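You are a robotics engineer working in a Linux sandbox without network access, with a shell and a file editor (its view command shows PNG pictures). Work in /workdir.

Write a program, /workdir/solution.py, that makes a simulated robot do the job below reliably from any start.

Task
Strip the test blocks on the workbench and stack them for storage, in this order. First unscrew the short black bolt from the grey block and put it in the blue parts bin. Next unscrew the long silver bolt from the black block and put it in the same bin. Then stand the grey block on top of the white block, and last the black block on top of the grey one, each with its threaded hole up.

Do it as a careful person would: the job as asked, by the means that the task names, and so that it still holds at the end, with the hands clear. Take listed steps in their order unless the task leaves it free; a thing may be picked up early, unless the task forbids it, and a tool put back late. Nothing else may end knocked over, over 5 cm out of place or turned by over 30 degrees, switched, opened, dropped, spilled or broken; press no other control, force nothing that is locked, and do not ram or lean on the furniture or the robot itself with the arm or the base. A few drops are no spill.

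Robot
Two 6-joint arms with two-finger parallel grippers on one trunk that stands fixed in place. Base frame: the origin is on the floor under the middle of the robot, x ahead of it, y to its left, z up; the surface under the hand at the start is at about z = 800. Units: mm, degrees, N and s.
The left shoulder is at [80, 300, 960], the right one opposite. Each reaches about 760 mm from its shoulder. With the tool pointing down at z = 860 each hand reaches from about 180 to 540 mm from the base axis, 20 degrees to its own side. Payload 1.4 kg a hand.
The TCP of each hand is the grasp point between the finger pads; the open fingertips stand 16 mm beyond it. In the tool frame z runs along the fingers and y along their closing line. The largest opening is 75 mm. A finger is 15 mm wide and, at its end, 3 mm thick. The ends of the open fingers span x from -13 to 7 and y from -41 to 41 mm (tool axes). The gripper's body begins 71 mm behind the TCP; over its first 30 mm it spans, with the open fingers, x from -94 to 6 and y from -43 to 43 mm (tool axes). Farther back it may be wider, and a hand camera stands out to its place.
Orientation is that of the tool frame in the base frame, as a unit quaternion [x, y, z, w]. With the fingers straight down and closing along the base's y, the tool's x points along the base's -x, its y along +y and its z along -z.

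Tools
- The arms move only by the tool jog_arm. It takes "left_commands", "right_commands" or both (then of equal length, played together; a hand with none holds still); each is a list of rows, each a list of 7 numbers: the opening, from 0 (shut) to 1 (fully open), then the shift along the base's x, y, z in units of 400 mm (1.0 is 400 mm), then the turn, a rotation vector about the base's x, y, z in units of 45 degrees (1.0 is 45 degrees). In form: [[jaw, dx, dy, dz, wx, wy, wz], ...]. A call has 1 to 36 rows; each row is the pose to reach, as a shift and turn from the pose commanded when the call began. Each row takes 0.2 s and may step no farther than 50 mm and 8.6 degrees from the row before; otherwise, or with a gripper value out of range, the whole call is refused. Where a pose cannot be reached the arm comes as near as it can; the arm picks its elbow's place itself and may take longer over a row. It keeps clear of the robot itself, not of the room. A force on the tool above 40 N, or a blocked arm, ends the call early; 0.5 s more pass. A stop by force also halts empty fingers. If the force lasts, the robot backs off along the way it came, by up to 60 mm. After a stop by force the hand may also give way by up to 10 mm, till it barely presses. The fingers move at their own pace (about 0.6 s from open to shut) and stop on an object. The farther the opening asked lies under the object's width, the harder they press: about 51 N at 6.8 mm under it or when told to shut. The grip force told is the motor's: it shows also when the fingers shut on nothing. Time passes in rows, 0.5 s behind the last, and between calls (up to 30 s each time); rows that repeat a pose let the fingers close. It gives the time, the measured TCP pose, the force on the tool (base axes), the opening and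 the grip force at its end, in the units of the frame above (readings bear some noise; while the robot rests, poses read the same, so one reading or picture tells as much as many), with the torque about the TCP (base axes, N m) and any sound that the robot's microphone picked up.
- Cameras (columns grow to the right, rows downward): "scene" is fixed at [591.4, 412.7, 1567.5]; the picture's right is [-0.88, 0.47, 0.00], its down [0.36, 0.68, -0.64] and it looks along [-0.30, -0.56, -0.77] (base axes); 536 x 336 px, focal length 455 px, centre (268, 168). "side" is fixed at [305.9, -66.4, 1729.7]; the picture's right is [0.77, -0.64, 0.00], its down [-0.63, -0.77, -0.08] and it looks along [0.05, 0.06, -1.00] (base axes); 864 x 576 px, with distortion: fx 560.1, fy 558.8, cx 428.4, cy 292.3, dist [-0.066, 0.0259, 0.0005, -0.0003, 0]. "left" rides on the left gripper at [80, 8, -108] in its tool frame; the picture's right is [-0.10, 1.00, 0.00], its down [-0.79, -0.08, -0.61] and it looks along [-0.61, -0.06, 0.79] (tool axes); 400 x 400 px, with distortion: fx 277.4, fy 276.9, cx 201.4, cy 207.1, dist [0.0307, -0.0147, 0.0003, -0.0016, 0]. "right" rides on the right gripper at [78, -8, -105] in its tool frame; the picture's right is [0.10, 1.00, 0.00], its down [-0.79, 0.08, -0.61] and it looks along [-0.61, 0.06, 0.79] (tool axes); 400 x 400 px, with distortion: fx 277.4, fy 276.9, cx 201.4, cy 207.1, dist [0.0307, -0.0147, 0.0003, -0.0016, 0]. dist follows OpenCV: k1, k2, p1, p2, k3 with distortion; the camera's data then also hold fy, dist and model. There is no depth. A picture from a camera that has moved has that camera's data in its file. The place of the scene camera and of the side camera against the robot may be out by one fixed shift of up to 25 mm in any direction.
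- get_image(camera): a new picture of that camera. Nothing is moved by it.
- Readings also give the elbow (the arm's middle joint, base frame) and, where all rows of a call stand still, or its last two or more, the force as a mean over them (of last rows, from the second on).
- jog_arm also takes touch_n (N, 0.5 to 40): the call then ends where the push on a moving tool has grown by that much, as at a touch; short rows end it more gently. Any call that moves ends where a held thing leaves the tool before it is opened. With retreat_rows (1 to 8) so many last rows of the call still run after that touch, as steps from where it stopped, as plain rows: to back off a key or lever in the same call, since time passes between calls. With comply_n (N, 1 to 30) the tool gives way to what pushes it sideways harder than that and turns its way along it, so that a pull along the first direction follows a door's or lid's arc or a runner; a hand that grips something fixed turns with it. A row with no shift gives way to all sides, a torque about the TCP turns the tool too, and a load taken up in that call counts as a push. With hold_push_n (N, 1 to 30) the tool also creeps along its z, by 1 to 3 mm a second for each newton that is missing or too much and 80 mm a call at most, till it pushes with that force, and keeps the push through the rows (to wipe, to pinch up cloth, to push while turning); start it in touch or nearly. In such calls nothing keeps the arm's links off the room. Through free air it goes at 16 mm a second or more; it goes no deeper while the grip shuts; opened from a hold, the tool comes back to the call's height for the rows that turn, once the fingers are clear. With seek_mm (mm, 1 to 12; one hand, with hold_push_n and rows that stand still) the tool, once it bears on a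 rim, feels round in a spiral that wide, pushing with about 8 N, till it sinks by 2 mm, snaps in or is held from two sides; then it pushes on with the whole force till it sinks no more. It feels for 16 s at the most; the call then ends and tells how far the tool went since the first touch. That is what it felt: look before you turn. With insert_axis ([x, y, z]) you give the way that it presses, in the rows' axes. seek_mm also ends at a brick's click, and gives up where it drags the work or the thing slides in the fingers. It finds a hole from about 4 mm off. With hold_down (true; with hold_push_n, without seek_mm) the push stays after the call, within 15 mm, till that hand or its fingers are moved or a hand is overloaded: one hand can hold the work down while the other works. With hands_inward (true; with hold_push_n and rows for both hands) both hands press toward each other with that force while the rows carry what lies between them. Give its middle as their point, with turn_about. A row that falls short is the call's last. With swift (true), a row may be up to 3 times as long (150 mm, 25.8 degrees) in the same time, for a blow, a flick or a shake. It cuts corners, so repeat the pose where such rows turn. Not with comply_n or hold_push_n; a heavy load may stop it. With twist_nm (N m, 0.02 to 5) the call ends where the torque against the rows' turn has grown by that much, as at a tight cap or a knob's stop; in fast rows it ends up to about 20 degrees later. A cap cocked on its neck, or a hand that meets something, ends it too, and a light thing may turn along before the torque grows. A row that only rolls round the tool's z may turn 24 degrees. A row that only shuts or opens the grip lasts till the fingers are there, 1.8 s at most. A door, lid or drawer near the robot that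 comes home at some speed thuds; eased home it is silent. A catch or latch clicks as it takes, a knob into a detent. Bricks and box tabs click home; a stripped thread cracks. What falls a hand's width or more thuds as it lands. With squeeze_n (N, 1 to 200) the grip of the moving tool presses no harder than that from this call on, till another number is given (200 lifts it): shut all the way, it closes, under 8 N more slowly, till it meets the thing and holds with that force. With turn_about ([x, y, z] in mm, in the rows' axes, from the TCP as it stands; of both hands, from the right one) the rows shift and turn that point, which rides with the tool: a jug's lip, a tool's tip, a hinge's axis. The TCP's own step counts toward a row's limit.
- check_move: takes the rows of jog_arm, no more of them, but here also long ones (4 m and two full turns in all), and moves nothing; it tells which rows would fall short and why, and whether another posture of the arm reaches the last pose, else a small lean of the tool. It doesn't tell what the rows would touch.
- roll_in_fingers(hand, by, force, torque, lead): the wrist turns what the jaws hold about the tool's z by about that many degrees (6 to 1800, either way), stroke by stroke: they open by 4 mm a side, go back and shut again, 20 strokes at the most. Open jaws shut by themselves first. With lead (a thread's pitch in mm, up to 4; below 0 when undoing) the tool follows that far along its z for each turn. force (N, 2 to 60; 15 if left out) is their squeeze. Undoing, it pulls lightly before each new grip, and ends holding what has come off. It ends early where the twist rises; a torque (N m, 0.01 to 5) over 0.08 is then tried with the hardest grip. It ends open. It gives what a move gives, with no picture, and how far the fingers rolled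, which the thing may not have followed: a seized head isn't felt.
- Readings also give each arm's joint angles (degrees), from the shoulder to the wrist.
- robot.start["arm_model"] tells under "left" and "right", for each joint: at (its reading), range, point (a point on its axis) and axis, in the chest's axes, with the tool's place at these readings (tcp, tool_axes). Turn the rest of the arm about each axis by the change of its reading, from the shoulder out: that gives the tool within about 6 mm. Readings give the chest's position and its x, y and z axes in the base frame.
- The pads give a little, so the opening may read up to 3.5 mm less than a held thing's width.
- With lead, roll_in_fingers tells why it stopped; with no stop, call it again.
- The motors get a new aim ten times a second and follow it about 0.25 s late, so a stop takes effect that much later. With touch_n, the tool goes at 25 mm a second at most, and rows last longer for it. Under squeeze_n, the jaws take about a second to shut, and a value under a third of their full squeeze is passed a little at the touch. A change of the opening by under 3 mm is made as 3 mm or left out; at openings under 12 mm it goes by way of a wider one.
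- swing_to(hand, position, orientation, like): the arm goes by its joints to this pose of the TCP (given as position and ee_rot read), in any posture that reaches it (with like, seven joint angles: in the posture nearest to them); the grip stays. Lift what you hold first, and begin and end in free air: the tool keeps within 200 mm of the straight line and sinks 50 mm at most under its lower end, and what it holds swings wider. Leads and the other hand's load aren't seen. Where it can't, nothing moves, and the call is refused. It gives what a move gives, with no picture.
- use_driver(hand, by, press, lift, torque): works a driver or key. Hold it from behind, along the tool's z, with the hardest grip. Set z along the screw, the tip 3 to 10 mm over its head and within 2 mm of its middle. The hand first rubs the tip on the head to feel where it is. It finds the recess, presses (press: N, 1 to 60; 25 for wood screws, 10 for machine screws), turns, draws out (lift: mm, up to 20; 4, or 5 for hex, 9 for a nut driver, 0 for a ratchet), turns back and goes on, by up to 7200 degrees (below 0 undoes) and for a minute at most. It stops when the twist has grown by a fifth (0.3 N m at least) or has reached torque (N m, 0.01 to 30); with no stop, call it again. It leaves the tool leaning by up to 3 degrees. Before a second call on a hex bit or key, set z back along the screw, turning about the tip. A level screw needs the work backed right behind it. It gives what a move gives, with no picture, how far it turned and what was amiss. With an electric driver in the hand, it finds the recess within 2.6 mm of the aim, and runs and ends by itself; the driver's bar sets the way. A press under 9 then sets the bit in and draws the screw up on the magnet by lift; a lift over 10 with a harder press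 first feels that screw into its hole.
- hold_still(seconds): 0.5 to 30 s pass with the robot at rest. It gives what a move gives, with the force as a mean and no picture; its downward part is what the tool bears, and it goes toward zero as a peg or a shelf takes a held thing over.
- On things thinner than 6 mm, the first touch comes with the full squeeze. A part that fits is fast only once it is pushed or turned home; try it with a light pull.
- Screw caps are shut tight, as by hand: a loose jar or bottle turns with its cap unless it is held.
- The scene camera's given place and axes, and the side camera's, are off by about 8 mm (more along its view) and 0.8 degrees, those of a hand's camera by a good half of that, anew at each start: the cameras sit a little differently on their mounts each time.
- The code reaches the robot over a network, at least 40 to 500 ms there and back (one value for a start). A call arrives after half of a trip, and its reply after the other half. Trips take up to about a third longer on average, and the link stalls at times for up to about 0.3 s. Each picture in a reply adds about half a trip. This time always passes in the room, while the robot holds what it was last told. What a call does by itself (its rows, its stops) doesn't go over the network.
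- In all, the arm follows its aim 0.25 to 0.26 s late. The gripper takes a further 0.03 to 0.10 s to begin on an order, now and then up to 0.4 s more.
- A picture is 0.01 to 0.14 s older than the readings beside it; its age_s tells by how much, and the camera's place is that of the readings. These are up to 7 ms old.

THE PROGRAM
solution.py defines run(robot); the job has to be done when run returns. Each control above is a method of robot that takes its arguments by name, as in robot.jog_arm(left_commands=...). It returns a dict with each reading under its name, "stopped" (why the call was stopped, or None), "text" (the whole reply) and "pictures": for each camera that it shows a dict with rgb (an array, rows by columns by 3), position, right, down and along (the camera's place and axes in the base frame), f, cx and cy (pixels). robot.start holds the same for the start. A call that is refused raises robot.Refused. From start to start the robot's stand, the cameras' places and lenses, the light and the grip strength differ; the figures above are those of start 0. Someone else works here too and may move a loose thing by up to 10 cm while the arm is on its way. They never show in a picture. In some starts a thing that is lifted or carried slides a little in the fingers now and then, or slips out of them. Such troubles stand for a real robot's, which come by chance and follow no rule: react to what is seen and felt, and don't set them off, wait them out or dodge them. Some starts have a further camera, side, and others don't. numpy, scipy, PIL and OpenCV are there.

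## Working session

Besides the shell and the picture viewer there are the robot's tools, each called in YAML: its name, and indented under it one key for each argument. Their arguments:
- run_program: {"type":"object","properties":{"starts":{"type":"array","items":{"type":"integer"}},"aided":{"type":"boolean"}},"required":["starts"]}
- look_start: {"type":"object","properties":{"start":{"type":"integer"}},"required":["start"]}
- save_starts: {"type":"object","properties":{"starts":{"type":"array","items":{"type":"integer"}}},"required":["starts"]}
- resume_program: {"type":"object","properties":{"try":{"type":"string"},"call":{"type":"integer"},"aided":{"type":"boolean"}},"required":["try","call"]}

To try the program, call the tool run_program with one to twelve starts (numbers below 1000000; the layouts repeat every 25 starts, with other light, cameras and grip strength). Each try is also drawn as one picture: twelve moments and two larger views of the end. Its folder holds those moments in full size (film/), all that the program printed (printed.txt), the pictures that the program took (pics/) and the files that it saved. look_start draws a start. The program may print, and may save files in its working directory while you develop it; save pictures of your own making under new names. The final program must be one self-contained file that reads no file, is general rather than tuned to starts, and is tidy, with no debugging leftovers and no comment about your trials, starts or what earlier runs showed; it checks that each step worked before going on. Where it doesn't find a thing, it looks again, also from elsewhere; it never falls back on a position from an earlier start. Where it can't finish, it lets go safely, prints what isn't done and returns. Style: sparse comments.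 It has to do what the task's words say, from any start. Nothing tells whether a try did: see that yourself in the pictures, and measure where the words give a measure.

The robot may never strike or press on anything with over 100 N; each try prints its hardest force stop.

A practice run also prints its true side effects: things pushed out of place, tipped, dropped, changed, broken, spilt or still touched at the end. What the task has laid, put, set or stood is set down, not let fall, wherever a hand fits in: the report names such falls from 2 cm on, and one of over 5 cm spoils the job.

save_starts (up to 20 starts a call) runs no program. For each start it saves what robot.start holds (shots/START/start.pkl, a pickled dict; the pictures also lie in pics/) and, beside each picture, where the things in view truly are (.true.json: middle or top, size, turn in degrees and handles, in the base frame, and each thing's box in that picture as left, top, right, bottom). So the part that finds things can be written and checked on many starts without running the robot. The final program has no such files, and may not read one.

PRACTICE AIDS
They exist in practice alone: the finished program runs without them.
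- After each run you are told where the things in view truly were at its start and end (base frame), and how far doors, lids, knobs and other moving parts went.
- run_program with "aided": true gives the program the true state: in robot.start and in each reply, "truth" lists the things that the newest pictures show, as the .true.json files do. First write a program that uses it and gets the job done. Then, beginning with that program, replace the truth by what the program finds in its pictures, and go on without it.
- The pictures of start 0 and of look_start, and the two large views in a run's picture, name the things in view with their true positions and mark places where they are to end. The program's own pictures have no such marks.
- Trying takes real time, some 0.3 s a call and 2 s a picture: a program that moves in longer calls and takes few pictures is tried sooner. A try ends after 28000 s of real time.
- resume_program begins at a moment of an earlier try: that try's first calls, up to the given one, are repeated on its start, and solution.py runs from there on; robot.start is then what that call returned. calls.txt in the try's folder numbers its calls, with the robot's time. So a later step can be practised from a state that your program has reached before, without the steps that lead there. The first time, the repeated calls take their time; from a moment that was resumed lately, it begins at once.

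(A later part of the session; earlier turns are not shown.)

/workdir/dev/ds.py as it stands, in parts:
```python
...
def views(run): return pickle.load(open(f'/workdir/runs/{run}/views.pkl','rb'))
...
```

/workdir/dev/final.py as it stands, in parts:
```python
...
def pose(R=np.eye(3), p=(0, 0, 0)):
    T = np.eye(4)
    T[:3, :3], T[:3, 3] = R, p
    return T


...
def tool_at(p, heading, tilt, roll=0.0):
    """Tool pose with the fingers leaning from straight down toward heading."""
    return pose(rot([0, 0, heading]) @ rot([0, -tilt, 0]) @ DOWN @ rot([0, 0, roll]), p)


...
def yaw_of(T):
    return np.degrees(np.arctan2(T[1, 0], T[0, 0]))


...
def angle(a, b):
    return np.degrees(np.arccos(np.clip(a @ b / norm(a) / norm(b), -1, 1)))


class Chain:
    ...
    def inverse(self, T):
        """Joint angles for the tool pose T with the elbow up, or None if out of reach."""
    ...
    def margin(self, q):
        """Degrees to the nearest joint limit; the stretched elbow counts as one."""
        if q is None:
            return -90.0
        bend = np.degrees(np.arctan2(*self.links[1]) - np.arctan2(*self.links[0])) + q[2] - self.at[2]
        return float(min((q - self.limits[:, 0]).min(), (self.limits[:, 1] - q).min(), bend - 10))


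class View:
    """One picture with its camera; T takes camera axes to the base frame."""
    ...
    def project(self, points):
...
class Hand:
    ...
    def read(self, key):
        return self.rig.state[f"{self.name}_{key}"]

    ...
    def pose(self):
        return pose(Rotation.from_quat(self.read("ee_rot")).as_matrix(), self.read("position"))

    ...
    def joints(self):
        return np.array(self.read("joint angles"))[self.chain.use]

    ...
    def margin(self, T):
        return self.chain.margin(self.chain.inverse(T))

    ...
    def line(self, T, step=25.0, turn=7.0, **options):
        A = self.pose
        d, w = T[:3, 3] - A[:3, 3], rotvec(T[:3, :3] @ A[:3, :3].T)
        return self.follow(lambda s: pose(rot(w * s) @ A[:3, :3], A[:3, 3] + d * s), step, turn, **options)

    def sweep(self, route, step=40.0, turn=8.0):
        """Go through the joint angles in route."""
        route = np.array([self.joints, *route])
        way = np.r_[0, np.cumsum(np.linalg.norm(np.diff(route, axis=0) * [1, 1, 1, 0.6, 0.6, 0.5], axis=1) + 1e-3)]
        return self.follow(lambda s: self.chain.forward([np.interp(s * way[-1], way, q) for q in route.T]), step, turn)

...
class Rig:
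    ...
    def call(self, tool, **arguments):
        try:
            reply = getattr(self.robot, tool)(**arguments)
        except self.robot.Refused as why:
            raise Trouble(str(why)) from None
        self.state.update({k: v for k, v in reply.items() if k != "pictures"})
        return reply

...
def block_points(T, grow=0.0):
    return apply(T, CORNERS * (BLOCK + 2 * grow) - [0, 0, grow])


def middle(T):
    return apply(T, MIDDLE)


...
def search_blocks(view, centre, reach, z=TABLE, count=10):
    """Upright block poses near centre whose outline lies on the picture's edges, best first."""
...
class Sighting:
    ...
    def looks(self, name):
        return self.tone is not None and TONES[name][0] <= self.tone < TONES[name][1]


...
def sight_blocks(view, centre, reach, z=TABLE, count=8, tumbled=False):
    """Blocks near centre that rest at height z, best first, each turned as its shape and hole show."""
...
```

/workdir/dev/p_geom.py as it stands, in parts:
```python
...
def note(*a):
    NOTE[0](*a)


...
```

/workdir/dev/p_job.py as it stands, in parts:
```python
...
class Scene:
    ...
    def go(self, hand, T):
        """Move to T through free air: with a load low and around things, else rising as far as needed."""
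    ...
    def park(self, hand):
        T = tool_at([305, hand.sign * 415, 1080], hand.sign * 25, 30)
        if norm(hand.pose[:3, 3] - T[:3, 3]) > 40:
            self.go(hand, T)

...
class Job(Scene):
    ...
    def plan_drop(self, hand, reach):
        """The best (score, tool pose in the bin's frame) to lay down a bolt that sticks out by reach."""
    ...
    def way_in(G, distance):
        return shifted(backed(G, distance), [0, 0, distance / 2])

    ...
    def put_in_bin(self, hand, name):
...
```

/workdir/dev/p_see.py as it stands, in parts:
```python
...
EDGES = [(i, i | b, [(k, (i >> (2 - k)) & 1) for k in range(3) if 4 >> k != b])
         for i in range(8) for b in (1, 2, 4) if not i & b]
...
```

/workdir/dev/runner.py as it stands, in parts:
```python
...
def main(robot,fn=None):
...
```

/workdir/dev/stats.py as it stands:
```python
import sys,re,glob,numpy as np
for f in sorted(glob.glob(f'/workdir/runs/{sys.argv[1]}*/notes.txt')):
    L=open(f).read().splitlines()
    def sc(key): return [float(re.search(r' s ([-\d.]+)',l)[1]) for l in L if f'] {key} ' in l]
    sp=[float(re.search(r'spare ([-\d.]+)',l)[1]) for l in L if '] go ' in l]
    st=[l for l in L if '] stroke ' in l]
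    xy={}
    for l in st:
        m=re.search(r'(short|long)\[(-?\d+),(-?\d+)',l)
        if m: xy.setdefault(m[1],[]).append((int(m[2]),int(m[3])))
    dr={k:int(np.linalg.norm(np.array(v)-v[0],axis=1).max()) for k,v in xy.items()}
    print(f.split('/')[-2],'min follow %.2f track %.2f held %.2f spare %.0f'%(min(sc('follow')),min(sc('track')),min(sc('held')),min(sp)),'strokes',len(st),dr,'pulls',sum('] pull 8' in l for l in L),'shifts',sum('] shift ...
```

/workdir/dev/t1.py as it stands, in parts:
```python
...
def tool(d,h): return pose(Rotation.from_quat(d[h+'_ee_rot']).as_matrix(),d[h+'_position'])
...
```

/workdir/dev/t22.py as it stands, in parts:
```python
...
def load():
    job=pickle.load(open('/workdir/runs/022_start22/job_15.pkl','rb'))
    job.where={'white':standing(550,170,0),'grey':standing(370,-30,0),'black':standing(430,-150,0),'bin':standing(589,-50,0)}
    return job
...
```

run_program:
  starts: [30,31,32,33,34,35,36,37,38,39]
  aided: true

```text
start 30: the program ran to its end; ended at 813 s after 405 calls; force stops 0; side effects: none; picture: runs/024_start30/film.png
truly, at the start (base frame, mm): test block middle [430.0, 50.0, 834.0], turned -90.0 degrees; short bolt middle [422.0, 32.0, 870.0], turned -90.0 degrees; parts bin middle [589.0, -50.0, 838.0], turned -90.0 degrees; test block middle [430.0, -150.0, 834.0], turned -90.0 degrees; long bolt middle [422.0, -168.0, 880.0], turned -90.0 degrees; test block middle [550.0, 170.0, 834.0], turned -90.0 degrees; dowel pin middle [572.0, -629.0, 831.0], turned -90.0 degrees; dowel pin middle [572.0, -657.0, 831.0], turned -90.0 degrees; dowel pin middle [572.0, -685.0, 831.0], turned -90.0 degrees; pin rack middle [572.0, -685.0, 811.0], turned -90.0 degrees
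truly, at the end (base frame, mm): test block middle [552.0, 171.0, 901.0], turned 0.0 degrees; short bolt middle [581.0, -60.0, 808.0], turned 105.0 degrees; parts bin middle [589.0, -50.0, 838.0], turned -90.0 degrees; test block middle [554.0, 170.0, 968.0], turned 2.0 degrees; long bolt middle [577.0, -30.0, 807.0], turned -17.0 degrees; test block middle [550.0, 170.0, 834.0], turned -90.0 degrees; dowel pin middle [572.0, -629.0, 831.0], turned -90.0 degrees; dowel pin middle [572.0, -657.0, 831.0], turned -90.0 degrees
truly, parts that move: vise release button slides from 0 (shut) to 6 (open) mm: -0 at the start, -0 to -0 on the way, -0 at the end; vise handle turns from 0 (shut) to 360 (open) degrees: 0 at the start, 0 to 0 on the way, 0 at the end; vise jaw slides from 0 (shut) to 97 (open) mm: 61.6 at the start, 61.6 to 61.6 on the way, 61.6 at the end
Done.

start 31: the program ran to its end; ended at 675 s after 364 calls; force stops 0; side effects: none; picture: runs/024_start31/film.png
truly, at the start (base frame, mm): test block middle [380.0, 0.0, 834.0], turned -90.0 degrees; short bolt middle [372.0, -18.0, 870.0], turned -90.0 degrees; parts bin middle [539.0, -100.0, 838.0], turned -90.0 degrees; test block middle [380.0, -200.0, 834.0], turned -90.0 degrees; long bolt middle [372.0, -218.0, 880.0], turned -90.0 degrees; test block middle [500.0, 120.0, 834.0], turned -90.0 degrees; dowel pin middle [522.0, -679.0, 831.0], turned -90.0 degrees
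truly, at the end (base frame, mm): test block middle [502.0, 119.0, 901.0], turned 0.0 degrees; short bolt middle [545.0, -95.0, 807.0], turned -89.0 degrees; parts bin middle [540.0, -100.0, 838.0], turned -90.0 degrees; test block middle [500.0, 115.0, 967.0], turned -1.0 degrees; long bolt middle [536.0, -95.0, 817.0], turned 91.0 degrees; test block middle [500.0, 120.0, 834.0], turned -90.0 degrees; dowel pin middle [522.0, -679.0, 831.0], turned -90.0 degrees; dowel pin middle [522.0, -707.0, 831.0], turned -90.0 degrees
truly, parts that move: vise release button slides from 0 (shut) to 6 (open) mm: -0 at the start, -0 to -0 on the way, -0 at the end; vise handle turns from 0 (shut) to 360 (open) degrees: 0 at the start, 0 to 0 on the way, 0 at the end; vise jaw slides from 0 (shut) to 97 (open) mm: 61.6 at the start, 61.6 to 61.6 on the way, 61.6 at the end
Done.

start 32: the program ran to its end; ended at 882 s after 446 calls; force stops 0; side effects: none; picture: runs/024_start32/film.png
truly, at the start (base frame, mm): test block middle [430.0, 0.0, 834.0], turned -90.0 degrees; short bolt middle [422.0, -18.0, 870.0], turned -90.0 degrees; parts bin middle [589.0, -100.0, 838.0], turned -90.0 degrees; test block middle [430.0, -200.0, 834.0], turned -90.0 degrees; long bolt middle [422.0, -218.0, 880.0], turned -90.0 degrees; test block middle [550.0, 120.0, 834.0], turned -90.0 degrees; dowel pin middle [572.0, -679.0, 831.0], turned -90.0 degrees; dowel pin middle [572.0, -707.0, 831.0], turned -90.0 degrees
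truly, at the end (base frame, mm): test block middle [559.0, 119.0, 901.0], turned -179.0 degrees; short bolt middle [586.0, -93.0, 807.0], turned -171.0 degrees; parts bin middle [593.0, -99.0, 838.0], turned -90.0 degrees; test block middle [557.0, 119.0, 968.0], turned 92.0 degrees; long bolt middle [592.0, -95.0, 813.0], turned -62.0 degrees; test block middle [550.0, 120.0, 834.0], turned -90.0 degrees
truly, parts that move: vise release button slides from 0 (shut) to 6 (open) mm: -0 at the start, -0 to -0 on the way, -0 at the end; vise jaw slides from 0 (shut) to 97 (open) mm: 61.6 at the start, 61.6 to 61.6 on the way, 61.6 at the end; vise handle turns from 0 (shut) to 360 (open) degrees: 0 at the start, 0 to 0 on the way, 0 at the end
Done.

start 33: the program ran to its end; ended at 744 s after 389 calls; force stops 0; side effects: none; picture: runs/024_start33/film.png
truly, at the start (base frame, mm): test block middle [430.0, 50.0, 834.0], turned -90.0 degrees; short bolt middle [422.0, 32.0, 870.0], turned -90.0 degrees; parts bin middle [589.0, -50.0, 838.0], turned -90.0 degrees; test block middle [430.0, -150.0, 834.0], turned -90.0 degrees; long bolt middle [422.0, -168.0, 880.0], turned -90.0 degrees; test block middle [550.0, 170.0, 834.0], turned -90.0 degrees; pin rack middle [572.0, -685.0, 811.0], turned -90.0 degrees
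truly, at the end (base frame, mm): test block middle [553.0, 170.0, 901.0], turned 1.0 degrees; short bolt middle [578.0, -64.0, 808.0], turned 95.0 degrees; parts bin middle [591.0, -49.0, 838.0], turned -90.0 degrees; test block middle [555.0, 167.0, 967.0], turned 0.0 degrees; long bolt middle [579.0, -52.0, 807.0], turned 99.0 degrees; test block middle [550.0, 170.0, 834.0], turned -90.0 degrees; dowel pin middle [572.0, -629.0, 831.0], turned -90.0 degrees; dowel pin middle [572.0, -657.0, 831.0], turned -90.0 degrees
truly, parts that move: vise release button slides from 0 (shut) to 6 (open) mm: -0 at the start, -0 to -0 on the way, -0 at the end; vise handle turns from 0 (shut) to 360 (open) degrees: 0 at the start, 0 to 0 on the way, 0 at the end; vise jaw slides from 0 (shut) to 97 (open) mm: 61.6 at the start, 61.6 to 61.6 on the way, 61.6 at the end
Done.

start 34: the program ran to its end; ended at 719 s after 378 calls; force stops 0; side effects: none; picture: runs/024_start34/film.png
truly, at the start (base frame, mm): test block middle [380.0, 0.0, 834.0], turned -90.0 degrees; short bolt middle [372.0, -18.0, 870.0], turned -90.0 degrees; parts bin middle [539.0, -100.0, 838.0], turned -90.0 degrees; test block middle [380.0, -200.0, 834.0], turned -90.0 degrees; long bolt middle [372.0, -218.0, 880.0], turned -90.0 degrees; test block middle [500.0, 120.0, 834.0], turned -90.0 degrees
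truly, at the end (base frame, mm): test block middle [503.0, 119.0, 901.0], turned 0.0 degrees; short bolt middle [533.0, -70.0, 808.0], turned 166.0 degrees; parts bin middle [540.0, -100.0, 838.0], turned -90.0 degrees; test block middle [504.0, 114.0, 967.0], turned 0.0 degrees; long bolt middle [545.0, -125.0, 807.0], turned 120.0 degrees; test block middle [500.0, 120.0, 834.0], turned -90.0 degrees; dowel pin middle [522.0, -679.0, 831.0], turned -90.0 degrees; dowel pin middle [522.0, -707.0, 831.0], turned -90.0 degrees
truly, parts that move: vise release button slides from 0 (shut) to 6 (open) mm: -0 at the start, -0 to -0 on the way, -0 at the end; vise handle turns from 0 (shut) to 360 (open) degrees: 0 at the start, 0 to 0 on the way, 0 at the end; vise jaw slides from 0 (shut) to 97 (open) mm: 61.6 at the start, 61.6 to 61.6 on the way, 61.6 at the end
Done.

start 35: the program ran to its end; ended at 779 s after 420 calls; force stops 0; side effects: none; picture: runs/024_start35/film.png
truly, at the start (base frame, mm): test block middle [430.0, 0.0, 834.0], turned -90.0 degrees; short bolt middle [422.0, -18.0, 870.0], turned -90.0 degrees; parts bin middle [589.0, -100.0, 838.0], turned -90.0 degrees; test block middle [430.0, -200.0, 834.0], turned -90.0 degrees; long bolt middle [422.0, -218.0, 880.0], turned -90.0 degrees; test block middle [550.0, 120.0, 834.0], turned -90.0 degrees; dowel pin middle [572.0, -679.0, 831.0], turned -90.0 degrees; dowel pin middle [572.0, -707.0, 831.0], turned -90.0 degrees
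truly, at the end (base frame, mm): test block middle [550.0, 121.0, 900.0], turned 91.0 degrees; short bolt middle [611.0, -98.0, 808.0], turned 96.0 degrees; parts bin middle [590.0, -100.0, 838.0], turned -90.0 degrees; test block middle [551.0, 120.0, 967.0], turned 4.0 degrees; long bolt middle [564.0, -100.0, 807.0], turned -92.0 degrees; test block middle [550.0, 120.0, 834.0], turned -90.0 degrees; dowel pin middle [572.0, -679.0, 831.0], turned -90.0 degrees
truly, parts that move: vise release button slides from 0 (shut) to 6 (open) mm: -0 at the start, -0 to -0 on the way, -0 at the end; vise jaw slides from 0 (shut) to 97 (open) mm: 61.6 at the start, 61.6 to 61.6 on the way, 61.6 at the end; vise handle turns from 0 (shut) to 360 (open) degrees: 0 at the start, 0 to 0 on the way, 0 at the end
Done.

start 36: the program ran to its end; ended at 847 s after 450 calls; force stops 0; side effects: none; picture: runs/024_start36/film.png
truly, at the start (base frame, mm): test block middle [430.0, 50.0, 834.0], turned -90.0 degrees; short bolt middle [422.0, 32.0, 870.0], turned -90.0 degrees; parts bin middle [589.0, -50.0, 838.0], turned -90.0 degrees; test block middle [430.0, -150.0, 834.0], turned -90.0 degrees; long bolt middle [422.0, -168.0, 880.0], turned -90.0 degrees; test block middle [550.0, 170.0, 834.0], turned -90.0 degrees; dowel pin middle [572.0, -629.0, 831.0], turned -90.0 degrees; pin rack middle [572.0, -685.0, 811.0], turned -90.0 degrees
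truly, at the end (base frame, mm): test block middle [551.0, 172.0, 901.0], turned 1.0 degrees; short bolt middle [563.0, -53.0, 808.0], turned -152.0 degrees; parts bin middle [593.0, -49.0, 838.0], turned -90.0 degrees; test block middle [549.0, 169.0, 967.0], turned 0.0 degrees; long bolt middle [593.0, -60.0, 807.0], turned -103.0 degrees; test block middle [550.0, 170.0, 834.0], turned -90.0 degrees; dowel pin middle [572.0, -629.0, 831.0], turned -90.0 degrees; dowel pin middle [572.0, -657.0, 831.0], turned -90.0 degrees
truly, parts that move: vise release button slides from 0 (shut) to 6 (open) mm: -0 at the start, -0 to -0 on the way, -0 at the end; vise jaw slides from 0 (shut) to 97 (open) mm: 61.6 at the start, 61.6 to 61.6 on the way, 61.6 at the end; vise handle turns from 0 (shut) to 360 (open) degrees: 0 at the start, 0 to 0 on the way, 0 at the end
Trouble while unscrewing the bolt of the black block: cannot find the black block
Trouble while stacking the grey block: stopped in row 17 (right hand): the arm was blocked; the commanded pose is now the measured one
Done.

start 37: the program ran to its end; ended at 861 s after 456 calls; force stops 0; side effects: none; picture: runs/024_start37/film.png
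truly, at the start (base frame, mm): test block middle [430.0, 0.0, 834.0], turned -90.0 degrees; short bolt middle [422.0, -18.0, 870.0], turned -90.0 degrees; parts bin middle [589.0, -100.0, 838.0], turned -90.0 degrees; test block middle [430.0, -200.0, 834.0], turned -90.0 degrees; long bolt middle [422.0, -218.0, 880.0], turned -90.0 degrees; test block middle [550.0, 120.0, 834.0], turned -90.0 degrees
truly, at the end (base frame, mm): test block middle [552.0, 122.0, 901.0], turned -1.0 degrees; short bolt middle [607.0, -103.0, 808.0], turned -95.0 degrees; parts bin middle [590.0, -100.0, 838.0], turned -90.0 degrees; test block middle [551.0, 119.0, 967.0], turned -93.0 degrees; long bolt middle [567.0, -101.0, 807.0], turned 7.0 degrees; test block middle [550.0, 120.0, 834.0], turned -90.0 degrees
truly, parts that move: vise release button slides from 0 (shut) to 6 (open) mm: -0 at the start, -0 to -0 on the way, -0 at the end; vise handle turns from 0 (shut) to 360 (open) degrees: 0 at the start, 0 to 0 on the way, 0 at the end; vise jaw slides from 0 (shut) to 97 (open) mm: 61.6 at the start, 61.6 to 61.6 on the way, 61.6 at the end
Done.

start 38: the program ran to its end; ended at 805 s after 443 calls; force stops 0; side effects: none; picture: runs/024_start38/film.png
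truly, at the start (base frame, mm): test block middle [430.0, 50.0, 834.0], turned -90.0 degrees; short bolt middle [422.0, 32.0, 870.0], turned -90.0 degrees; parts bin middle [589.0, -50.0, 838.0], turned -90.0 degrees; test block middle [430.0, -150.0, 834.0], turned -90.0 degrees; long bolt middle [422.0, -168.0, 880.0], turned -90.0 degrees; test block middle [550.0, 170.0, 834.0], turned -90.0 degrees; pin rack middle [572.0, -685.0, 811.0], turned -90.0 degrees
truly, at the end (base frame, mm): test block middle [551.0, 169.0, 901.0], turned -1.0 degrees; short bolt middle [571.0, -48.0, 808.0], turned -95.0 degrees; parts bin middle [590.0, -50.0, 838.0], turned -90.0 degrees; test block middle [551.0, 170.0, 967.0], turned -2.0 degrees; long bolt middle [579.0, -70.0, 807.0], turned 106.0 degrees; test block middle [550.0, 170.0, 834.0], turned -90.0 degrees; dowel pin middle [572.0, -629.0, 831.0], turned -90.0 degrees; dowel pin middle [572.0, -657.0, 831.0], turned -90.0 degrees
truly, parts that move: vise release button slides from 0 (shut) to 6 (open) mm: -0 at the start, -0 to -0 on the way, -0 at the end; vise handle turns from 0 (shut) to 360 (open) degrees: 0 at the start, 0 to 0 on the way, 0 at the end; vise jaw slides from 0 (shut) to 97 (open) mm: 61.6 at the start, 61.6 to 61.6 on the way, 61.6 at the end
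Done.

start 39: the program ran to its end; ended at 939 s after 491 calls; force stops 0; side effects: none; picture: runs/024_start39/film.png
truly, at the start (base frame, mm): test block middle [430.0, 0.0, 834.0], turned -90.0 degrees; short bolt middle [422.0, -18.0, 870.0], turned -90.0 degrees; parts bin middle [589.0, -100.0, 838.0], turned -90.0 degrees; test block middle [430.0, -200.0, 834.0], turned -90.0 degrees; long bolt middle [422.0, -218.0, 880.0], turned -90.0 degrees; test block middle [550.0, 120.0, 834.0], turned -90.0 degrees; dowel pin middle [572.0, -679.0, 831.0], turned -90.0 degrees; dowel pin middle [572.0, -707.0, 831.0], turned -90.0 degrees
truly, at the end (base frame, mm): test block middle [553.0, 120.0, 901.0], turned 1.0 degrees; short bolt middle [604.0, -114.0, 808.0], turned -96.0 degrees; parts bin middle [593.0, -99.0, 838.0], turned -90.0 degrees; test block middle [557.0, 117.0, 968.0], turned 0.0 degrees; long bolt middle [599.0, -94.0, 807.0], turned -4.0 degrees; test block middle [550.0, 120.0, 834.0], turned -90.0 degrees
truly, parts that move: vise release button slides from 0 (shut) to 6 (open) mm: -0 at the start, -0 to -0 on the way, -0 at the end; vise handle turns from 0 (shut) to 360 (open) degrees: 0 at the start, 0 to 0 on the way, 0 at the end; vise jaw slides from 0 (shut) to 97 (open) mm: 61.6 at the start, 61.6 to 61.6 on the way, 61.6 at the end
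Trouble while stacking the grey block: the block has slid in the fingers
Done.
```

```bash
cd /workdir; cat dev/nt.sh; grep -n "TROUBLE\|STOP" runs/024_start36/notes.txt runs/024_start39/notes.txt | cut -c1-250; n=$(grep -n "TROUBLE" runs/024_start36/notes.txt | head -1 | cut -d: -f1); sed -n "$((n-9)),$((n+8))p" runs/024_start36/notes.txt | cut -c1-200; echo ......; n=$(grep -n "STOP" runs/024_start36/notes.txt | head -1 | cut -d: -f1); sed -n "$((n-14)),$((n+14))p" runs/024_start36/notes.txt | cut -c1-220
```

```text
#!/bin/bash
# nt.sh run [from to]: notes without the routine lines
grep -v "follow\|\] go \|stroke\|CHECKPOINT\|mount\|drops" /workdir/runs/$1/notes.txt | awk -v a=${2:-0} -v b=${3:-99999} '{n=substr($1,2)+0; if(n>=a&&n<=b||substr($1,1,1)!="[")print}' | cut -c1-${4:-170}
runs/024_start36/notes.txt:97:[189 374s v37] TROUBLE cannot find the black block test[430,-150,834]y-90t0 long[422,-168,880]y-90t0
runs/024_start36/notes.txt:168:[346 715s v68] STOP stopped in row 17 (right hand): the arm was blocked; the commanded pose is now the measured one
runs/024_start36/notes.txt:169:[346 715s v68] TROUBLE stopped in row 17 (right hand): the arm was blocked; the commanded pose is now the measured one 
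runs/024_start39/notes.txt:169:[376 781s v74] TROUBLE the block has slid in the fingers test[383,-37,834]y-76t0
[183 366s v34] bin [573.9 -66.7 783.1] 1.13 [5.5 3.9] 0.83 0.94
[183 366s v34] areas {'grey': 261, 'black': 0}
[183 366s v34] CHECKPOINT
[183 366s v34] drops [('left', 13), ('right', 21)]
[183 366s v34] go right [ 396.  -169.2  990.4] spare 1.37 2
[185 369s v35] spot black 35 [ 470.8 -129.7  796.8] -176.68 [ 2.6 -1.9] s 0.38 1.00 0.15 0.02
[185 369s v35] spot black 140 [ 500.4 -135.9  824.9] 0.47 [1.3 0.3] s 0.61 0.89 0.21 0.40
[185 369s v35] go right [ 440.3 -158.4 1024. ] spare 75.88 2
[187 372s v36] go right [ 424.3 -164.4 1071. ] spare 78.07 2
[189 374s v37] TROUBLE cannot find the black block test[430,-150,834]y-90t0 long[422,-168,880]y-90t0
[189 374s v37] go right [ 305. -415. 1080.] spare 123.80 2
[190 379s v37] go left [ 300.  160. 1070.] spare 198.02 2
[192 381s v38] go left [ 305.  415. 1080.] spare 198.02 2
[193 384s v38] go right [ 300. -160. 1070.] spare 164.79 2
[195 387s v39] go right [ 305. -415. 1080.] spare 164.63 2
[198 390s v39] elect white 0.27[552 184 800]y-0 0.15[553 171 800]y-0
[198 390s v39] elect grey 0.50[384 -30 800]y-1 0.46[354 -54 800]y-2 0.28[369 -28 800]y-3
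[198 390s v39] elect black 0.35[ 452 -150  800]y3 0.37[ 419 -178  800]y1 0.02[ 368 -180  800]y95 0.27[ 426 -138  800]y-0 0.31[ 437 -147  800]y-0 0.01[444 -93 800]y-98
......
[323 680s v65] drop [-24.5   0.   61.4] 30.00 12
[323 680s v65] go right [527.9 -53.2 963.9] spare 3.00 2
[324 686s v65] TRUTH long[536,-48,957]y-34t32
[325 686s v66] bin [582.6 -66.1 794.8] 0.71 [3.  3.4] 0.80 0.79
[326 688s v66] TRUTH long[551,-48,899]y-33t31
[328 689s v67] bin [586.4 -63.6 795.5] 0.54 [4.3 3.4] 0.79 0.94
[329 691s v67] TRUTH long[570,-55,868]y-33t30
[333 694s v67] TRUTH long[566,-57,842]y-33t28
[342 705s v67] release short[565,-52,808]y-167t85 parts[593,-49,838]y-90t0 long[576,-53,826]y-33t30
[343 706s v67] TRUTH long[593,-60,807]y-112t87
[345 710s v68] bin [554.5 -81.6 768.3] 0.80 [7.9 6. ] 0.93 0.79
[345 710s v68] areas {'grey': 323, 'black': 138}
[345 710s v68] CHECKPOINT
[345 710s v68] go right [ 305. -415. 1080.] spare 6.32 2
[346 715s v68] STOP stopped in row 17 (right hand): the arm was blocked; the commanded pose is now the measured one
[346 715s v68] TROUBLE stopped in row 17 (right hand): the arm was blocked; the commanded pose is now the measured one 
[346 715s v68] go left [ 300.  160. 1070.] spare 197.98 2
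[348 717s v69] go left [ 305.  415. 1080.] spare 197.22 2
[349 720s v69] go right [ 300. -160. 1070.] spare 160.87 2
[351 722s v70] go right [ 305. -415. 1080.] spare 163.09 2
[354 725s v70] elect white 0.27[552 184 800]y-0 0.17[552 169 800]y1
[354 725s v70] elect grey 0.47[383 -30 800]y-1 0.45[354 -55 800]y-2 0.28[369 -28 800]y-3
[354 725s v70] elect black 0.46[ 439 -157  800]y-3 0.39[ 408 -186  800]y-5 0.27[ 413 -145  800]y-7 0.29[ 425 -155  800]y-6
[354 725s v70] elect bin 0.42[609 -41 800]y2 0.43[576 -77 800]y1 0.19[576 -37 800]y-0 0.22[602 -39 800]y-0
[354 725s v70] CHECKPOINT
[354 725s v70] go left [502.4 190.3 986.5] spare 69.57 2
[356 739s v71] spot white 35 [560.9 169.5 799.3] 2.21 [-2.5 -1.4] s 0.84 1.00 1.18 0.21
[356 739s v71] go left [342.8 -10.3 990.4] spare 70.87 2
[358 742s v72] spot grey 35 [370.8 -36.5 801. ] -1.05 [-2.  -0.1] s 0.92 1.00 0.68 0.20
```

```bash
cd /workdir; sed -i "s/,'rel',\[l.split()\[4\]\[0\] for l in L if '\] release' in l\]//" dev/stats.py; python dev/stats.py 024
```

```text
024_start30 min follow 0.63 track 0.67 held 0.73 spare 2 strokes 32 {'short': 8, 'long': 5} pulls 2 shifts 1 areas [['190', '0'], ['212', '159']]
024_start31 min follow 0.59 track 0.61 held 0.74 spare 2 strokes 33 {'short': 9, 'long': 6} pulls 3 shifts 0 areas [['147', '0'], ['17', '231']]
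024_start32 min follow 0.39 track 0.54 held 0.78 spare 3 strokes 35 {'short': 10, 'long': 12} pulls 4 shifts 1 areas [['146', '4'], ['37', '147']]
024_start33 min follow 0.53 track 0.67 held 0.75 spare 2 strokes 32 {'short': 8, 'long': 5} pulls 2 shifts 1 areas [['195', '0'], ['252', '222']]
024_start34 min follow 0.53 track 0.57 held 0.74 spare 1 strokes 33 {'short': 7, 'long': 3} pulls 3 shifts 0 areas [['171', '0'], ['199', '169']]
024_start35 min follow 0.50 track 0.66 held 0.82 spare 2 strokes 34 {'short': 6, 'long': 4} pulls 4 shifts 1 areas [['160', '0'], ['124', '222']]
024_start36 min follow 0.77 track 0.64 held 0.75 spare 1 strokes 33 {'short': 7, 'long': 14} pulls 3 shifts 1 areas [['261', '0'], ['323', '138']]
024_start37 min follow 0.49 track 0.57 held 0.79 spare 3 strokes 34 {'short': 21, 'long': 3} pulls 4 shifts 1 areas [['153', '0'], ['120', '267']]
024_start38 min follow 0.70 track 0.68 held 0.71 spare 1 strokes 33 {'short': 7, 'long': 8} pulls 3 shifts 1 areas [['172', '0'], ['170', '169']]
024_start39 min follow 0.51 track 0.53 held 0.75 spare 2 strokes 34 {'short': 9, 'long': 11} pulls 4 shifts 1 areas [['159', '0'], ['161', '170']]
```

```bash
cd /workdir; ls runs/024_start36 | grep -v job_ ; sed -n 343,349p runs/024_start36/calls.txt | cut -c1-400; cat > /tmp/a.py <<'E'
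import sys,pickle; sys.path.insert(0,'/workdir/dev')
from p_job import *
np.set_printoptions(suppress=True,precision=1,linewidth=200)
job=pickle.load(open('/workdir/runs/024_start36/job_345.pkl','rb'))
h=job.hands[1]
print(h.joints,h.pose[:3,3]); print(h.chain.limits.T)
T = tool_at([305, h.sign * 415, 1080], h.sign * 25, 30)
b=h.chain.inverse(T); print(b)
def play(origin,path,**k):
    for i,P in enumerate(path):
        q=h.chain.inverse(P); print(i+1,P[:3,3],q,h.chain.margin(q))
h.play=play
job.go(h,T)
E
python /tmp/a.py
```

```text
calls.txt
film
film.png
notes.txt
pics
printed.txt
solution.py
views.pkl
343 706.5 s jog_arm
344 709.5 s jog_arm
345 709.7 s get_image
346 714.8 s jog_arm
347 717.3 s jog_arm
348 717.5 s get_image
349 720.0 s jog_arm
[ 29.3  65.2  17.   81.3 104.6  24.8] [528.6 -64.4 922.7]
[[-148.  -88.    2.  -88.    2. -118.]
 [ 173.  118.  175.   88.  178.  118.]]
[-25.2 -14.3  96.1  68.2  89.9  -0.1]
1 [532.2 -80.7 933.6] [ 27.5  62.5  19.7  80.9 104.1  24. ] -4.0881203830908674
2 [ 535.2 -101.1  947.2] [ 25.2  59.2  23.   80.3 103.5  22.9] -0.7640285011127048
3 [ 536.8 -125.5  962.9] [ 22.5  55.2  26.9  79.7 102.8  21.7] 3.1882087158318626
4 [ 535.8 -153.6  980.1] [ 19.3  50.7  31.5  78.9 101.9  20.2] 7.7130520454524
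5 [ 531.5 -184.4  997.9] [ 15.9  45.6  36.5  78.1 101.   18.7] 9.92466416061427
6 [ 523.1 -216.9 1015.6] [ 12.1  40.2  41.9  77.2 100.   16.9] 10.822800238080376
7 [ 510.2 -249.7 1032.4] [ 8.2 34.4 47.6 76.2 98.9 15.1] 11.770605432572054
8 [ 493.1 -281.4 1047.5] [ 4.1 28.5 53.6 75.3 97.8 13.3] 12.74890374379315
9 [ 472.2 -310.7 1060.3] [ 0.  22.4 59.5 74.3 96.7 11.4] 13.73748271123155
10 [ 448.7 -336.6 1070.5] [-4.1 16.5 65.4 73.3 95.6  9.5] 14.715780936155056
11 [ 423.7 -358.5 1077.8] [-8.  10.7 71.2 72.3 94.5  7.7] 15.663587929692781
12 [ 398.6 -376.2 1082.4] [-11.7   5.3  76.6  71.4  93.5   6. ] 16.561732242751134
13 [ 374.6 -389.9 1084.6] [-15.2   0.2  81.6  70.6  92.6   4.4] 17.392734332037264
14 [ 352.7 -399.9 1084.9] [-18.3  -4.3  86.1  69.9  91.8   3. ] 18.141401846866728
15 [ 333.6 -407.1 1083.9] [-21.   -8.3  90.1  69.2  91.    1.7] 18.79534698787505
16 [ 317.6 -411.9 1082.1] [-23.3 -11.6  93.4  68.7  90.4   0.7] 19.345408252668918
17 [ 305. -415. 1080.] [-25.2 -14.3  96.1  68.2  89.9  -0.1] 19.785962172661684
```

```bash
cd /workdir; echo /workdir/runs/024_start36/job_345.pkl > dev/resume.txt; cat > solution.py <<'E'
import sys; sys.path.insert(0,'/workdir/dev'); import runner
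from p_job import *
def test(robot,job):
    h=job.hands[1]
    try: job.park(h)
    except Trouble as e: print(e)
    print(job.rig.state['text'][:900])
    job.rig.call('get_image',camera='scene')
    job.rig.call('hold_still',seconds=1)
    print(h.joints,h.pose[:3,3])
def run(robot): runner.main(robot,test)
E
```

```text
(no output)
```

resume_program:
  try: "024_start36"
  call: 345
  aided: true

```text
start 36: the program ran to its end; ended at 716 s after 3 calls; force stops 0; side effects: none; picture: runs/025_start36/film.png
truly, at the start (base frame, mm): test block middle [430.0, 50.0, 834.0], turned -90.0 degrees; short bolt middle [422.0, 32.0, 870.0], turned -90.0 degrees; parts bin middle [589.0, -50.0, 838.0], turned -90.0 degrees; test block middle [430.0, -150.0, 834.0], turned -90.0 degrees; long bolt middle [422.0, -168.0, 880.0], turned -90.0 degrees; test block middle [550.0, 170.0, 834.0], turned -90.0 degrees; dowel pin middle [572.0, -629.0, 831.0], turned -90.0 degrees; pin rack middle [572.0, -685.0, 811.0], turned -90.0 degrees
truly, at the end (base frame, mm): test block middle [366.0, -27.0, 834.0], turned -93.0 degrees; short bolt middle [563.0, -53.0, 808.0], turned -152.0 degrees; parts bin middle [593.0, -49.0, 838.0], turned -90.0 degrees; test block middle [418.0, -157.0, 834.0], turned -96.0 degrees; long bolt middle [593.0, -60.0, 807.0], turned -103.0 degrees; test block middle [550.0, 170.0, 834.0], turned -90.0 degrees; dowel pin middle [572.0, -629.0, 831.0], turned -90.0 degrees
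truly, parts that move: vise release button slides from 0 (shut) to 6 (open) mm: -0 at the start, -0 to -0 on the way, -0 at the end; vise jaw slides from 0 (shut) to 97 (open) mm: 61.6 at the start, 61.6 to 61.6 on the way, 61.6 at the end; vise handle turns from 0 (shut) to 360 (open) degrees: 0 at the start, 0 to 0 on the way, 0 at the end
stopped in row 17 (right hand): the arm was blocked; the commanded pose is now the measured one
clock: 714.5
left_position: [304.8, 414.6, 1080.2]
left_ee_rot: [-0.208, 0.944, 0.058, 0.25]
left_force: [0.7, 0.6, -0.2]
left_wrist_torque: [0.04, 0.04, 0.02]
left_opening: 74.9
left_grip_force: 0.0
left_joint angles: [-24.8, -14.1, 0.0, 95.9, 68.5, 90.4, 0.0]
left_elbow: [20.0, 281.1, 1216.0]
right_position: [313.1, -411.1, 1093.0]
right_ee_rot: [0.213, 0.936, -0.05, 0.276]
right_force: [-1.1, 0.6, -4.6]
right_wrist_torque: [-0.02, 0.01, 0.02]
right_opening: 22.0
right_grip_force: 0.1
right_joint angles: [-24.3, -14.4, 0.0, 93.9, 68.0, 89.3, 1.5]
right_elbow: [17.9, -281.0, 1215.9]
right joints allow a turn about the tool's z of: [120.0, -130.0]
chest position: [-0.1, 0.0, 959.9]
chest axes: [[1.0, 0.0, 0.0], [0.0, 1.0, 0.0], [0.0, 0.0, 1.0]]
stops so far: 1
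stopped in row 17 (right hand): the arm was blocked; the commanded pose is now the measured one
[-24.4 -14.4  93.7  67.9  89.3   1.5] [ 313.6 -411.3 1094. ]
```

```bash
cd /workdir; cat dev/showv.py; python dev/showv.py 024_start36 35 36 37
```

```text
import sys,pickle,numpy as np,cv2
def show(run,idx,cols=4,size=320,out='/workdir/m.png'):
    V=pickle.load(open(f'/workdir/runs/{run}/views.pkl','rb')); ims=[]
    for i in idx:
        im=cv2.resize(V[i]['rgb'][...,::-1].copy(),(size,size),interpolation=cv2.INTER_AREA)
        cv2.putText(im,f"v{i} n{V[i]['n']} o{V[i]['opening']:.1f}",(3,14),0,0.5,(0,255,255),1); ims.append(im)
    while len(ims)%cols: ims.append(np.zeros_like(ims[0]))
    cv2.imwrite(out,np.vstack([np.hstack(ims[i:i+cols]) for i in range(0,len(ims),cols)]))
if __name__=='__main__':
    idx=[int(a) for a in sys.argv[2:]]; show(sys.argv[1],idx,min(4,len(idx)))
```

View /workdir/m.png

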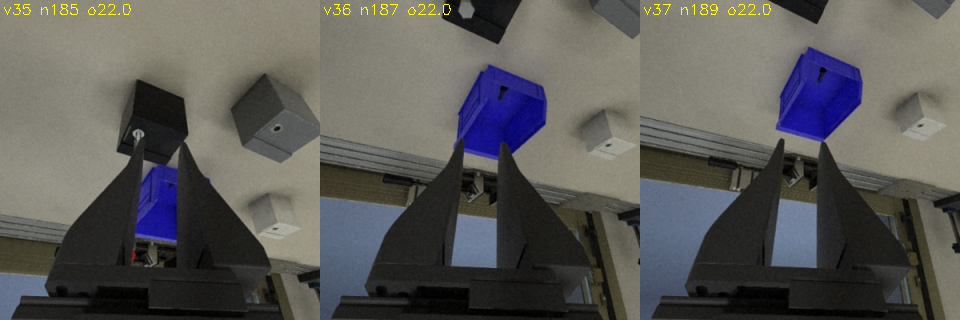

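```bash
cd /workdir; cat > /tmp/a.py <<'E'
import sys,pickle; sys.path.insert(0,'/workdir/dev')
from p_job import *
np.set_printoptions(suppress=True,precision=1,linewidth=200)
V=pickle.load(open('/workdir/runs/024_start36/views.pkl','rb'))
job=pickle.load(open('/workdir/runs/024_start36/job_183.pkl','rb'))
def mk(d):
    K=d['K'];T=d['T']
    v=View(dict(rgb=d['rgb'],f=K[0,0],fy=K[1,1],cx=K[0,2],cy=K[1,2],dist=d['dist'],right=T[:3,0],down=T[:3,1],along=T[:3,2],position=T[:3,3]))
    v.free=np.unpackbits(d['free']).reshape(v.h,v.w); v.tool=d['tool']; return v
v=mk(V[35]); print(v.tool); print(job.where['black'][:3,3])
im=cv2.resize(V[35]['rgb'][...,::-1].copy(),None,fx=2,fy=2)
def draw(T,c):
    uv=v.project(block_points(T))*2+.5
    for a,b,_ in EDGES: cv2.line(im,tuple(uv[a].round().astype(int)),tuple(uv[b].round().astype(int)),c,1,cv2.LINE_AA)
draw(job.where['black'],(0,255,0))
for reach in (35,140):
    print([ (T[:3,3].round(),yaw_of(T)) for T in search_blocks(v,middle(job.where['black']),reach,TABLE,5)])
    for s in sight_blocks(v,middle(job.where['black']),reach,TABLE,5):
        print(reach,s.T[:3,3],yaw_of(s.T),s.score,s.tone,s.hole)
        if s.looks('black'): draw(s.T,(0,0,255))
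cv2.imwrite('/workdir/m.png',im[100:600,100:700])
E
python /tmp/a.py
```

```text
[[  -0.9   -0.4    0.3  398.6]
 [  -0.3    0.9    0.1 -165.7]
 [  -0.3    0.    -1.  1004.2]
 [   0.     0.     0.     1. ]]
[ 432.1 -155.1  800. ]
[(array([ 466., -139.,  800.]), np.float64(15.000000000000002))]
35 [ 470.8 -129.7  796.8] -176.68068965262862 0.38495420227815536 0.14500001072883606 0.02019706927239895
[(array([ 520., -130.,  800.]), np.float64(7.499999999999999)), (array([ 541., -130.,  800.]), np.float64(0.0)), (array([493., -34., 800.]), np.float64(52.50000000000001)), (array([ 493., -121.,  800.]), np.float64(45.00000000000001)), (array([ 529., -184.,  800.]), np.float64(15.000000000000002))]
140 [ 500.4 -135.9  824.9] 0.46563102440382975 0.6105595848819573 0.2070707082748413 0.3974590003490448
140 [492.4 -37.2 807.4] 53.13232865319772 0.500779682648988 1.0512129068374634 0.051534030586481094
140 [ 548.9 -128.2  786.1] 3.847786127572917 0.45718899588968276 0.2222222238779068 0.19709153473377228
140 [ 531.7 -186.4  796. ] -170.59927015506105 0.35573646642720325 0.970370352268219 0.17532871663570404
```

View /workdir/m.png

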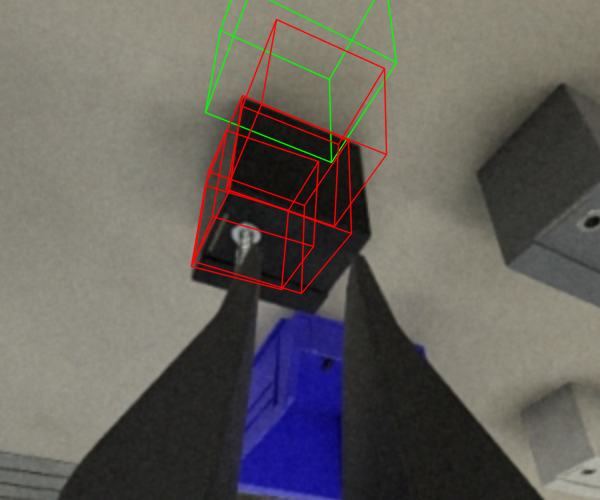

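```bash
cd /workdir; cat > /tmp/b.py <<'E'
exec(open('/tmp/a.py').read().split("v=mk(V[35])")[0])
ims=[]
for i in (34,35,36):
    v=mk(V[i]); im=V[i]['rgb'][...,::-1].copy(); print(i,v.tool[:3,3],job.hands[1].chain.inverse(v.tool))
    for n in ORDER:
        uv=v.project(block_points(job.where[n]))
        for a,b,_ in EDGES: cv2.line(im,tuple(uv[a].round().astype(int)),tuple(uv[b].round().astype(int)),(0,255,0),1,cv2.LINE_AA)
    ims.append(im)
cv2.imwrite('/workdir/m.png',np.hstack(ims))
E
python /tmp/b.py; sed -n 180,190p runs/024_start36/calls.txt; ls runs/024_start36/pics | grep "^18[0-9]"; cat runs/024_start36/pics/185_right.json | head -c 900
```

```text
34 [537.6 -60.4 908.7] [ 29.1  62.7  25.4  73.8 104.2  24.7]
35 [ 398.6 -165.7 1004.2] [21.3 13.9 83.  65.6 89.4  0.6]
36 [ 434.7 -158.8 1024. ] [20.5 22.7 66.7 72.1 89.7  0.3]
180 361.3 s jog_arm
181 362.6 s jog_arm
182 365.5 s jog_arm
183 365.7 s get_image
184 369.0 s jog_arm
185 369.4 s get_image
186 371.7 s jog_arm
187 371.8 s get_image
188 374.5 s jog_arm
189 374.7 s get_image
190 378.9 s jog_arm
183_right.json
183_right.png
189_right.json
189_right.pngcat: runs/024_start36/pics/185_right.json: No such file or directory
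```

View /workdir/m.png

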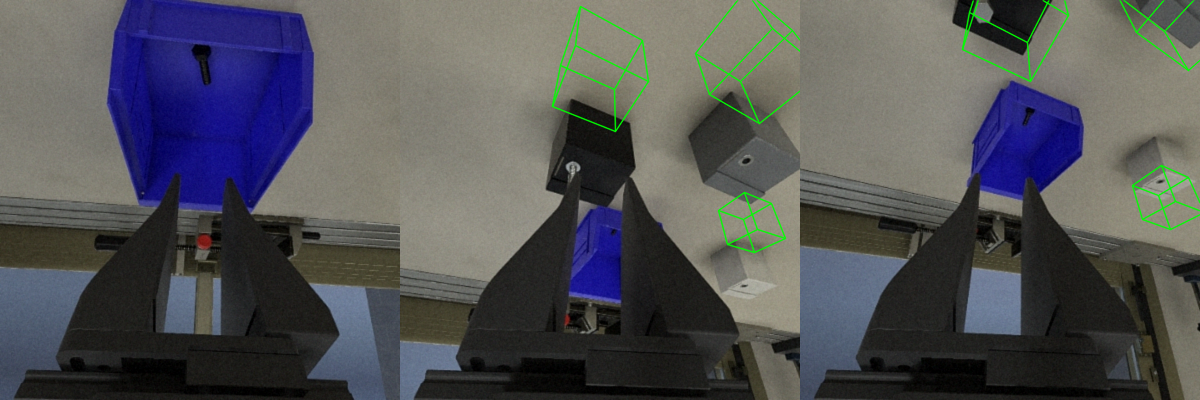

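```bash
cd /workdir; cat > /tmp/c.py <<'E'
import sys,pickle,glob; sys.path.insert(0,'/workdir/dev')
from p_job import *
np.set_printoptions(suppress=True,precision=0,linewidth=200)
for r in sorted(glob.glob(f'/workdir/runs/{sys.argv[1]}*')):
    V=pickle.load(open(r+'/views.pkl','rb')); job=pickle.load(open(sorted(glob.glob(r+'/job_*.pkl'))[0],'rb'))
    out=[]
    for i,d in enumerate(V):
        h=job.hands[d['hand']=='right']; q=h.chain.inverse(d['tool'])
        if q is None or q[2]<33: out.append(f"v{i}{d['hand'][0]}o{d['opening']:.0f}:{'--' if q is None else int(q[2])}")
    print(r[-7:],*out)
h=job.hands[1]; print(h.chain.links, np.degrees(np.arctan2(*h.chain.links[1]) - np.arctan2(*h.chain.links[0]))-h.chain.at[2])
E
python /tmp/c.py 024; python /tmp/c.py 022; grep -h "\] drop \[" runs/024*/notes.txt | cut -d' ' -f4- | sort | uniq -c
```

```text
start30
start31
start32 v83lo75:30
start33 v73lo75:31
start34
start35 v65ro10:29 v67ro22:--
start36 v34ro22:25 v68ro22:--
start37 v69ro10:28 v71ro22:-- v83lo75:29
start38
start39
[array([119., 236.]), array([242., -71.]), array([  0., -74.])] -13.741064761966328
start16 v59ro10:20 v61ro22:19 v111lo56:--
start19
start20 v40ro22:-- v69ro10:31 v71ro22:--
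start21 v37ro10:32 v38ro22:18 v73ro22:21
start22 v64ro10:32 v81lo56:29
start23 v37ro10:31 v38ro22:22 v69ro10:29 v70ro10:32 v71ro22:--
start24
start25
start26 v66ro10:19 v68ro22:32 v69lo75:32 v79lo75:28
start27 v77lo75:28
start28 v73ro10:26
start29 v64ro10:29 v65ro10:31 v66ro22:-- v76lo75:32 v77lo75:29
[array([119., 236.]), array([242., -70.]), array([ -1., -74.])] -13.751654890936152
      2 drop [ 3.2  0.  53. ] 20.00 0
      3 drop [ 5.  0. 33.] 30.00 0
      7 drop [-15.   0.  33.] 30.00 0
      4 drop [-24.5   0.   61.4] 30.00 12
      2 drop [-36.8   0.   53. ] 20.00 0
      2 drop [-4.5  0.  61.4] 30.00 12
```

```bash
cd /workdir; cat > /tmp/d.py <<'E'
import sys,pickle,glob; sys.path.insert(0,'/workdir/dev')
from p_job import *
np.set_printoptions(suppress=True,precision=0,linewidth=200)
def eased(hand, T, most):
    poses = [T @ pose(rot([0, -lean, 0])) for lean in np.linspace(0, most, 6)]
    i=max(range(6), key=lambda i: min(hand.margin(poses[i]), 16)); return i*most/5,hand.margin(poses[i])
for r in sorted(glob.glob(f'/workdir/runs/024_start3[0-7]')):
    for f in sorted(glob.glob(r+'/job_*.pkl'),key=lambda f:int(f.split('_')[-1][:-4])):
        job=pickle.load(open(f,'rb'))
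        for h in job.hands:
            if h.holds:
                s,local,lift=job.plan_drop(h,h.load[:,2].max()); G=job.where['bin']@local
                print(r[-2:],h.name,round(angle(local[:3,2],-UP)),lift,[round(h.margin(job.way_in(G,d))) for d in (0,12,40,75)],[int(h.chain.inverse(job.way_in(G,d))[2]-13.7) for d in (0,12,40,75)],np.array(eased(h,job.way_in(G,75),20)),h.chain.inverse(job.way_in(G,75)))
E
python /tmp/d.py
```

```text
30 right 30 0 [27, 28, 28, 25] [37, 38, 38, 35] [ 0. 25.] [ 30.  48.  49.  57. 105.  27.]
30 right 30 12 [28, 28, 27, 21] [38, 38, 36, 31] [ 0. 21.] [ 31.  46.  45.  63. 105.  28.]
31 right 30 0 [51, 52, 49, 41] [61, 61, 61, 58] [ 0. 41.] [ 27.  34.  72.  47. 104.  26.]
31 right 20 0 [31, 30, 25, 14] [41, 40, 35, 25] [ 4. 23.] [25. 49. 39. 74. 99. 26.]
32 right 30 0 [36, 37, 37, 35] [46, 46, 47, 44] [ 0. 35.] [ 26.  42.  58.  52. 103.  23.]
32 right 30 12 [28, 28, 27, 22] [37, 37, 36, 32] [ 0. 22.] [ 26.  46.  46.  61. 103.  23.]
33 right 30 0 [29, 30, 30, 28] [39, 39, 40, 37] [ 0. 28.] [ 30.  47.  51.  55. 104.  26.]
33 right 30 12 [30, 30, 28, 23] [39, 39, 38, 33] [ 0. 23.] [ 31.  45.  47.  61. 104.  26.]
34 right 30 0 [63, 61, 55, 47] [72, 73, 72, 70] [ 0. 47.] [ 26.  26.  84.  41. 101.  20.]
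34 right 20 0 [33, 32, 27, 16] [43, 42, 38, 29] [ 0. 16.] [24. 47. 43. 72. 97. 20.]
35 right 30 0 [26, 27, 28, 26] [35, 36, 37, 35] [ 0. 26.] [ 24.  48.  50.  55. 101.  20.]
35 right 20 0 [29, 28, 24, 13] [38, 37, 33, 22] [ 4. 23.] [23. 50. 37. 74. 97. 20.]
36 right 30 0 [29, 30, 31, 28] [39, 40, 40, 38] [ 0. 28.] [ 30.  46.  52.  55. 104.  25.]
36 right 30 12 [29, 29, 28, 22] [38, 38, 37, 32] [ 0. 22.] [ 30.  46.  46.  61. 104.  26.]
37 right 30 0 [46, 46, 47, 42] [55, 56, 56, 54] [ 0. 42.] [23. 36. 69. 46. 99. 17.]
37 right 20 0 [29, 28, 24, 14] [39, 38, 34, 24] [ 4. 24.] [23. 50. 38. 74. 96. 18.]
```

```bash
cd /workdir; ls runs/024_start36 | grep job_ | tr '\n' ' '; echo /workdir/runs/024_start36/job_323.pkl > dev/resume.txt; cat > solution.py <<'E'
import sys; sys.path.insert(0,'/workdir/dev'); import runner
from p_job import *
def test(robot,job):
    h=job.hands[1]
    old=Hand.play
    def play(self,origin,path,**k):
        try: old(self,origin,path,**k)
        finally:
            P=path[-1]; q=self.chain.inverse(P) if P[2,3]>10 else None
            note('play',len(path),P[:3,3].round(),round(angle(P[:3,2],-UP)),None if q is None else q[1:4].round(),'->',self.pose[:3,3].round(),round(angle(self.pose[:3,2],-UP)),self.joints[1:4].round(),np.round(self.read('force')))
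    Hand.play=play
    job.put_in_bin(h,'black')
    job.rig.call('hold_still',seconds=1); note(h.joints,h.pose[:3,3])
    T = tool_at([305, h.sign * 415, 1080], h.sign * 25, 30)
    a,b=h.joints,h.chain.inverse(T)
    for s in np.linspace(0.1,1,10): h.sweep([a+s*(b-a)])
def run(robot): runner.main(robot,test)
E
```

```text
job_15.pkl job_162.pkl job_183.pkl job_198.pkl job_323.pkl job_345.pkl job_354.pkl job_399.pkl job_52.pkl 
```

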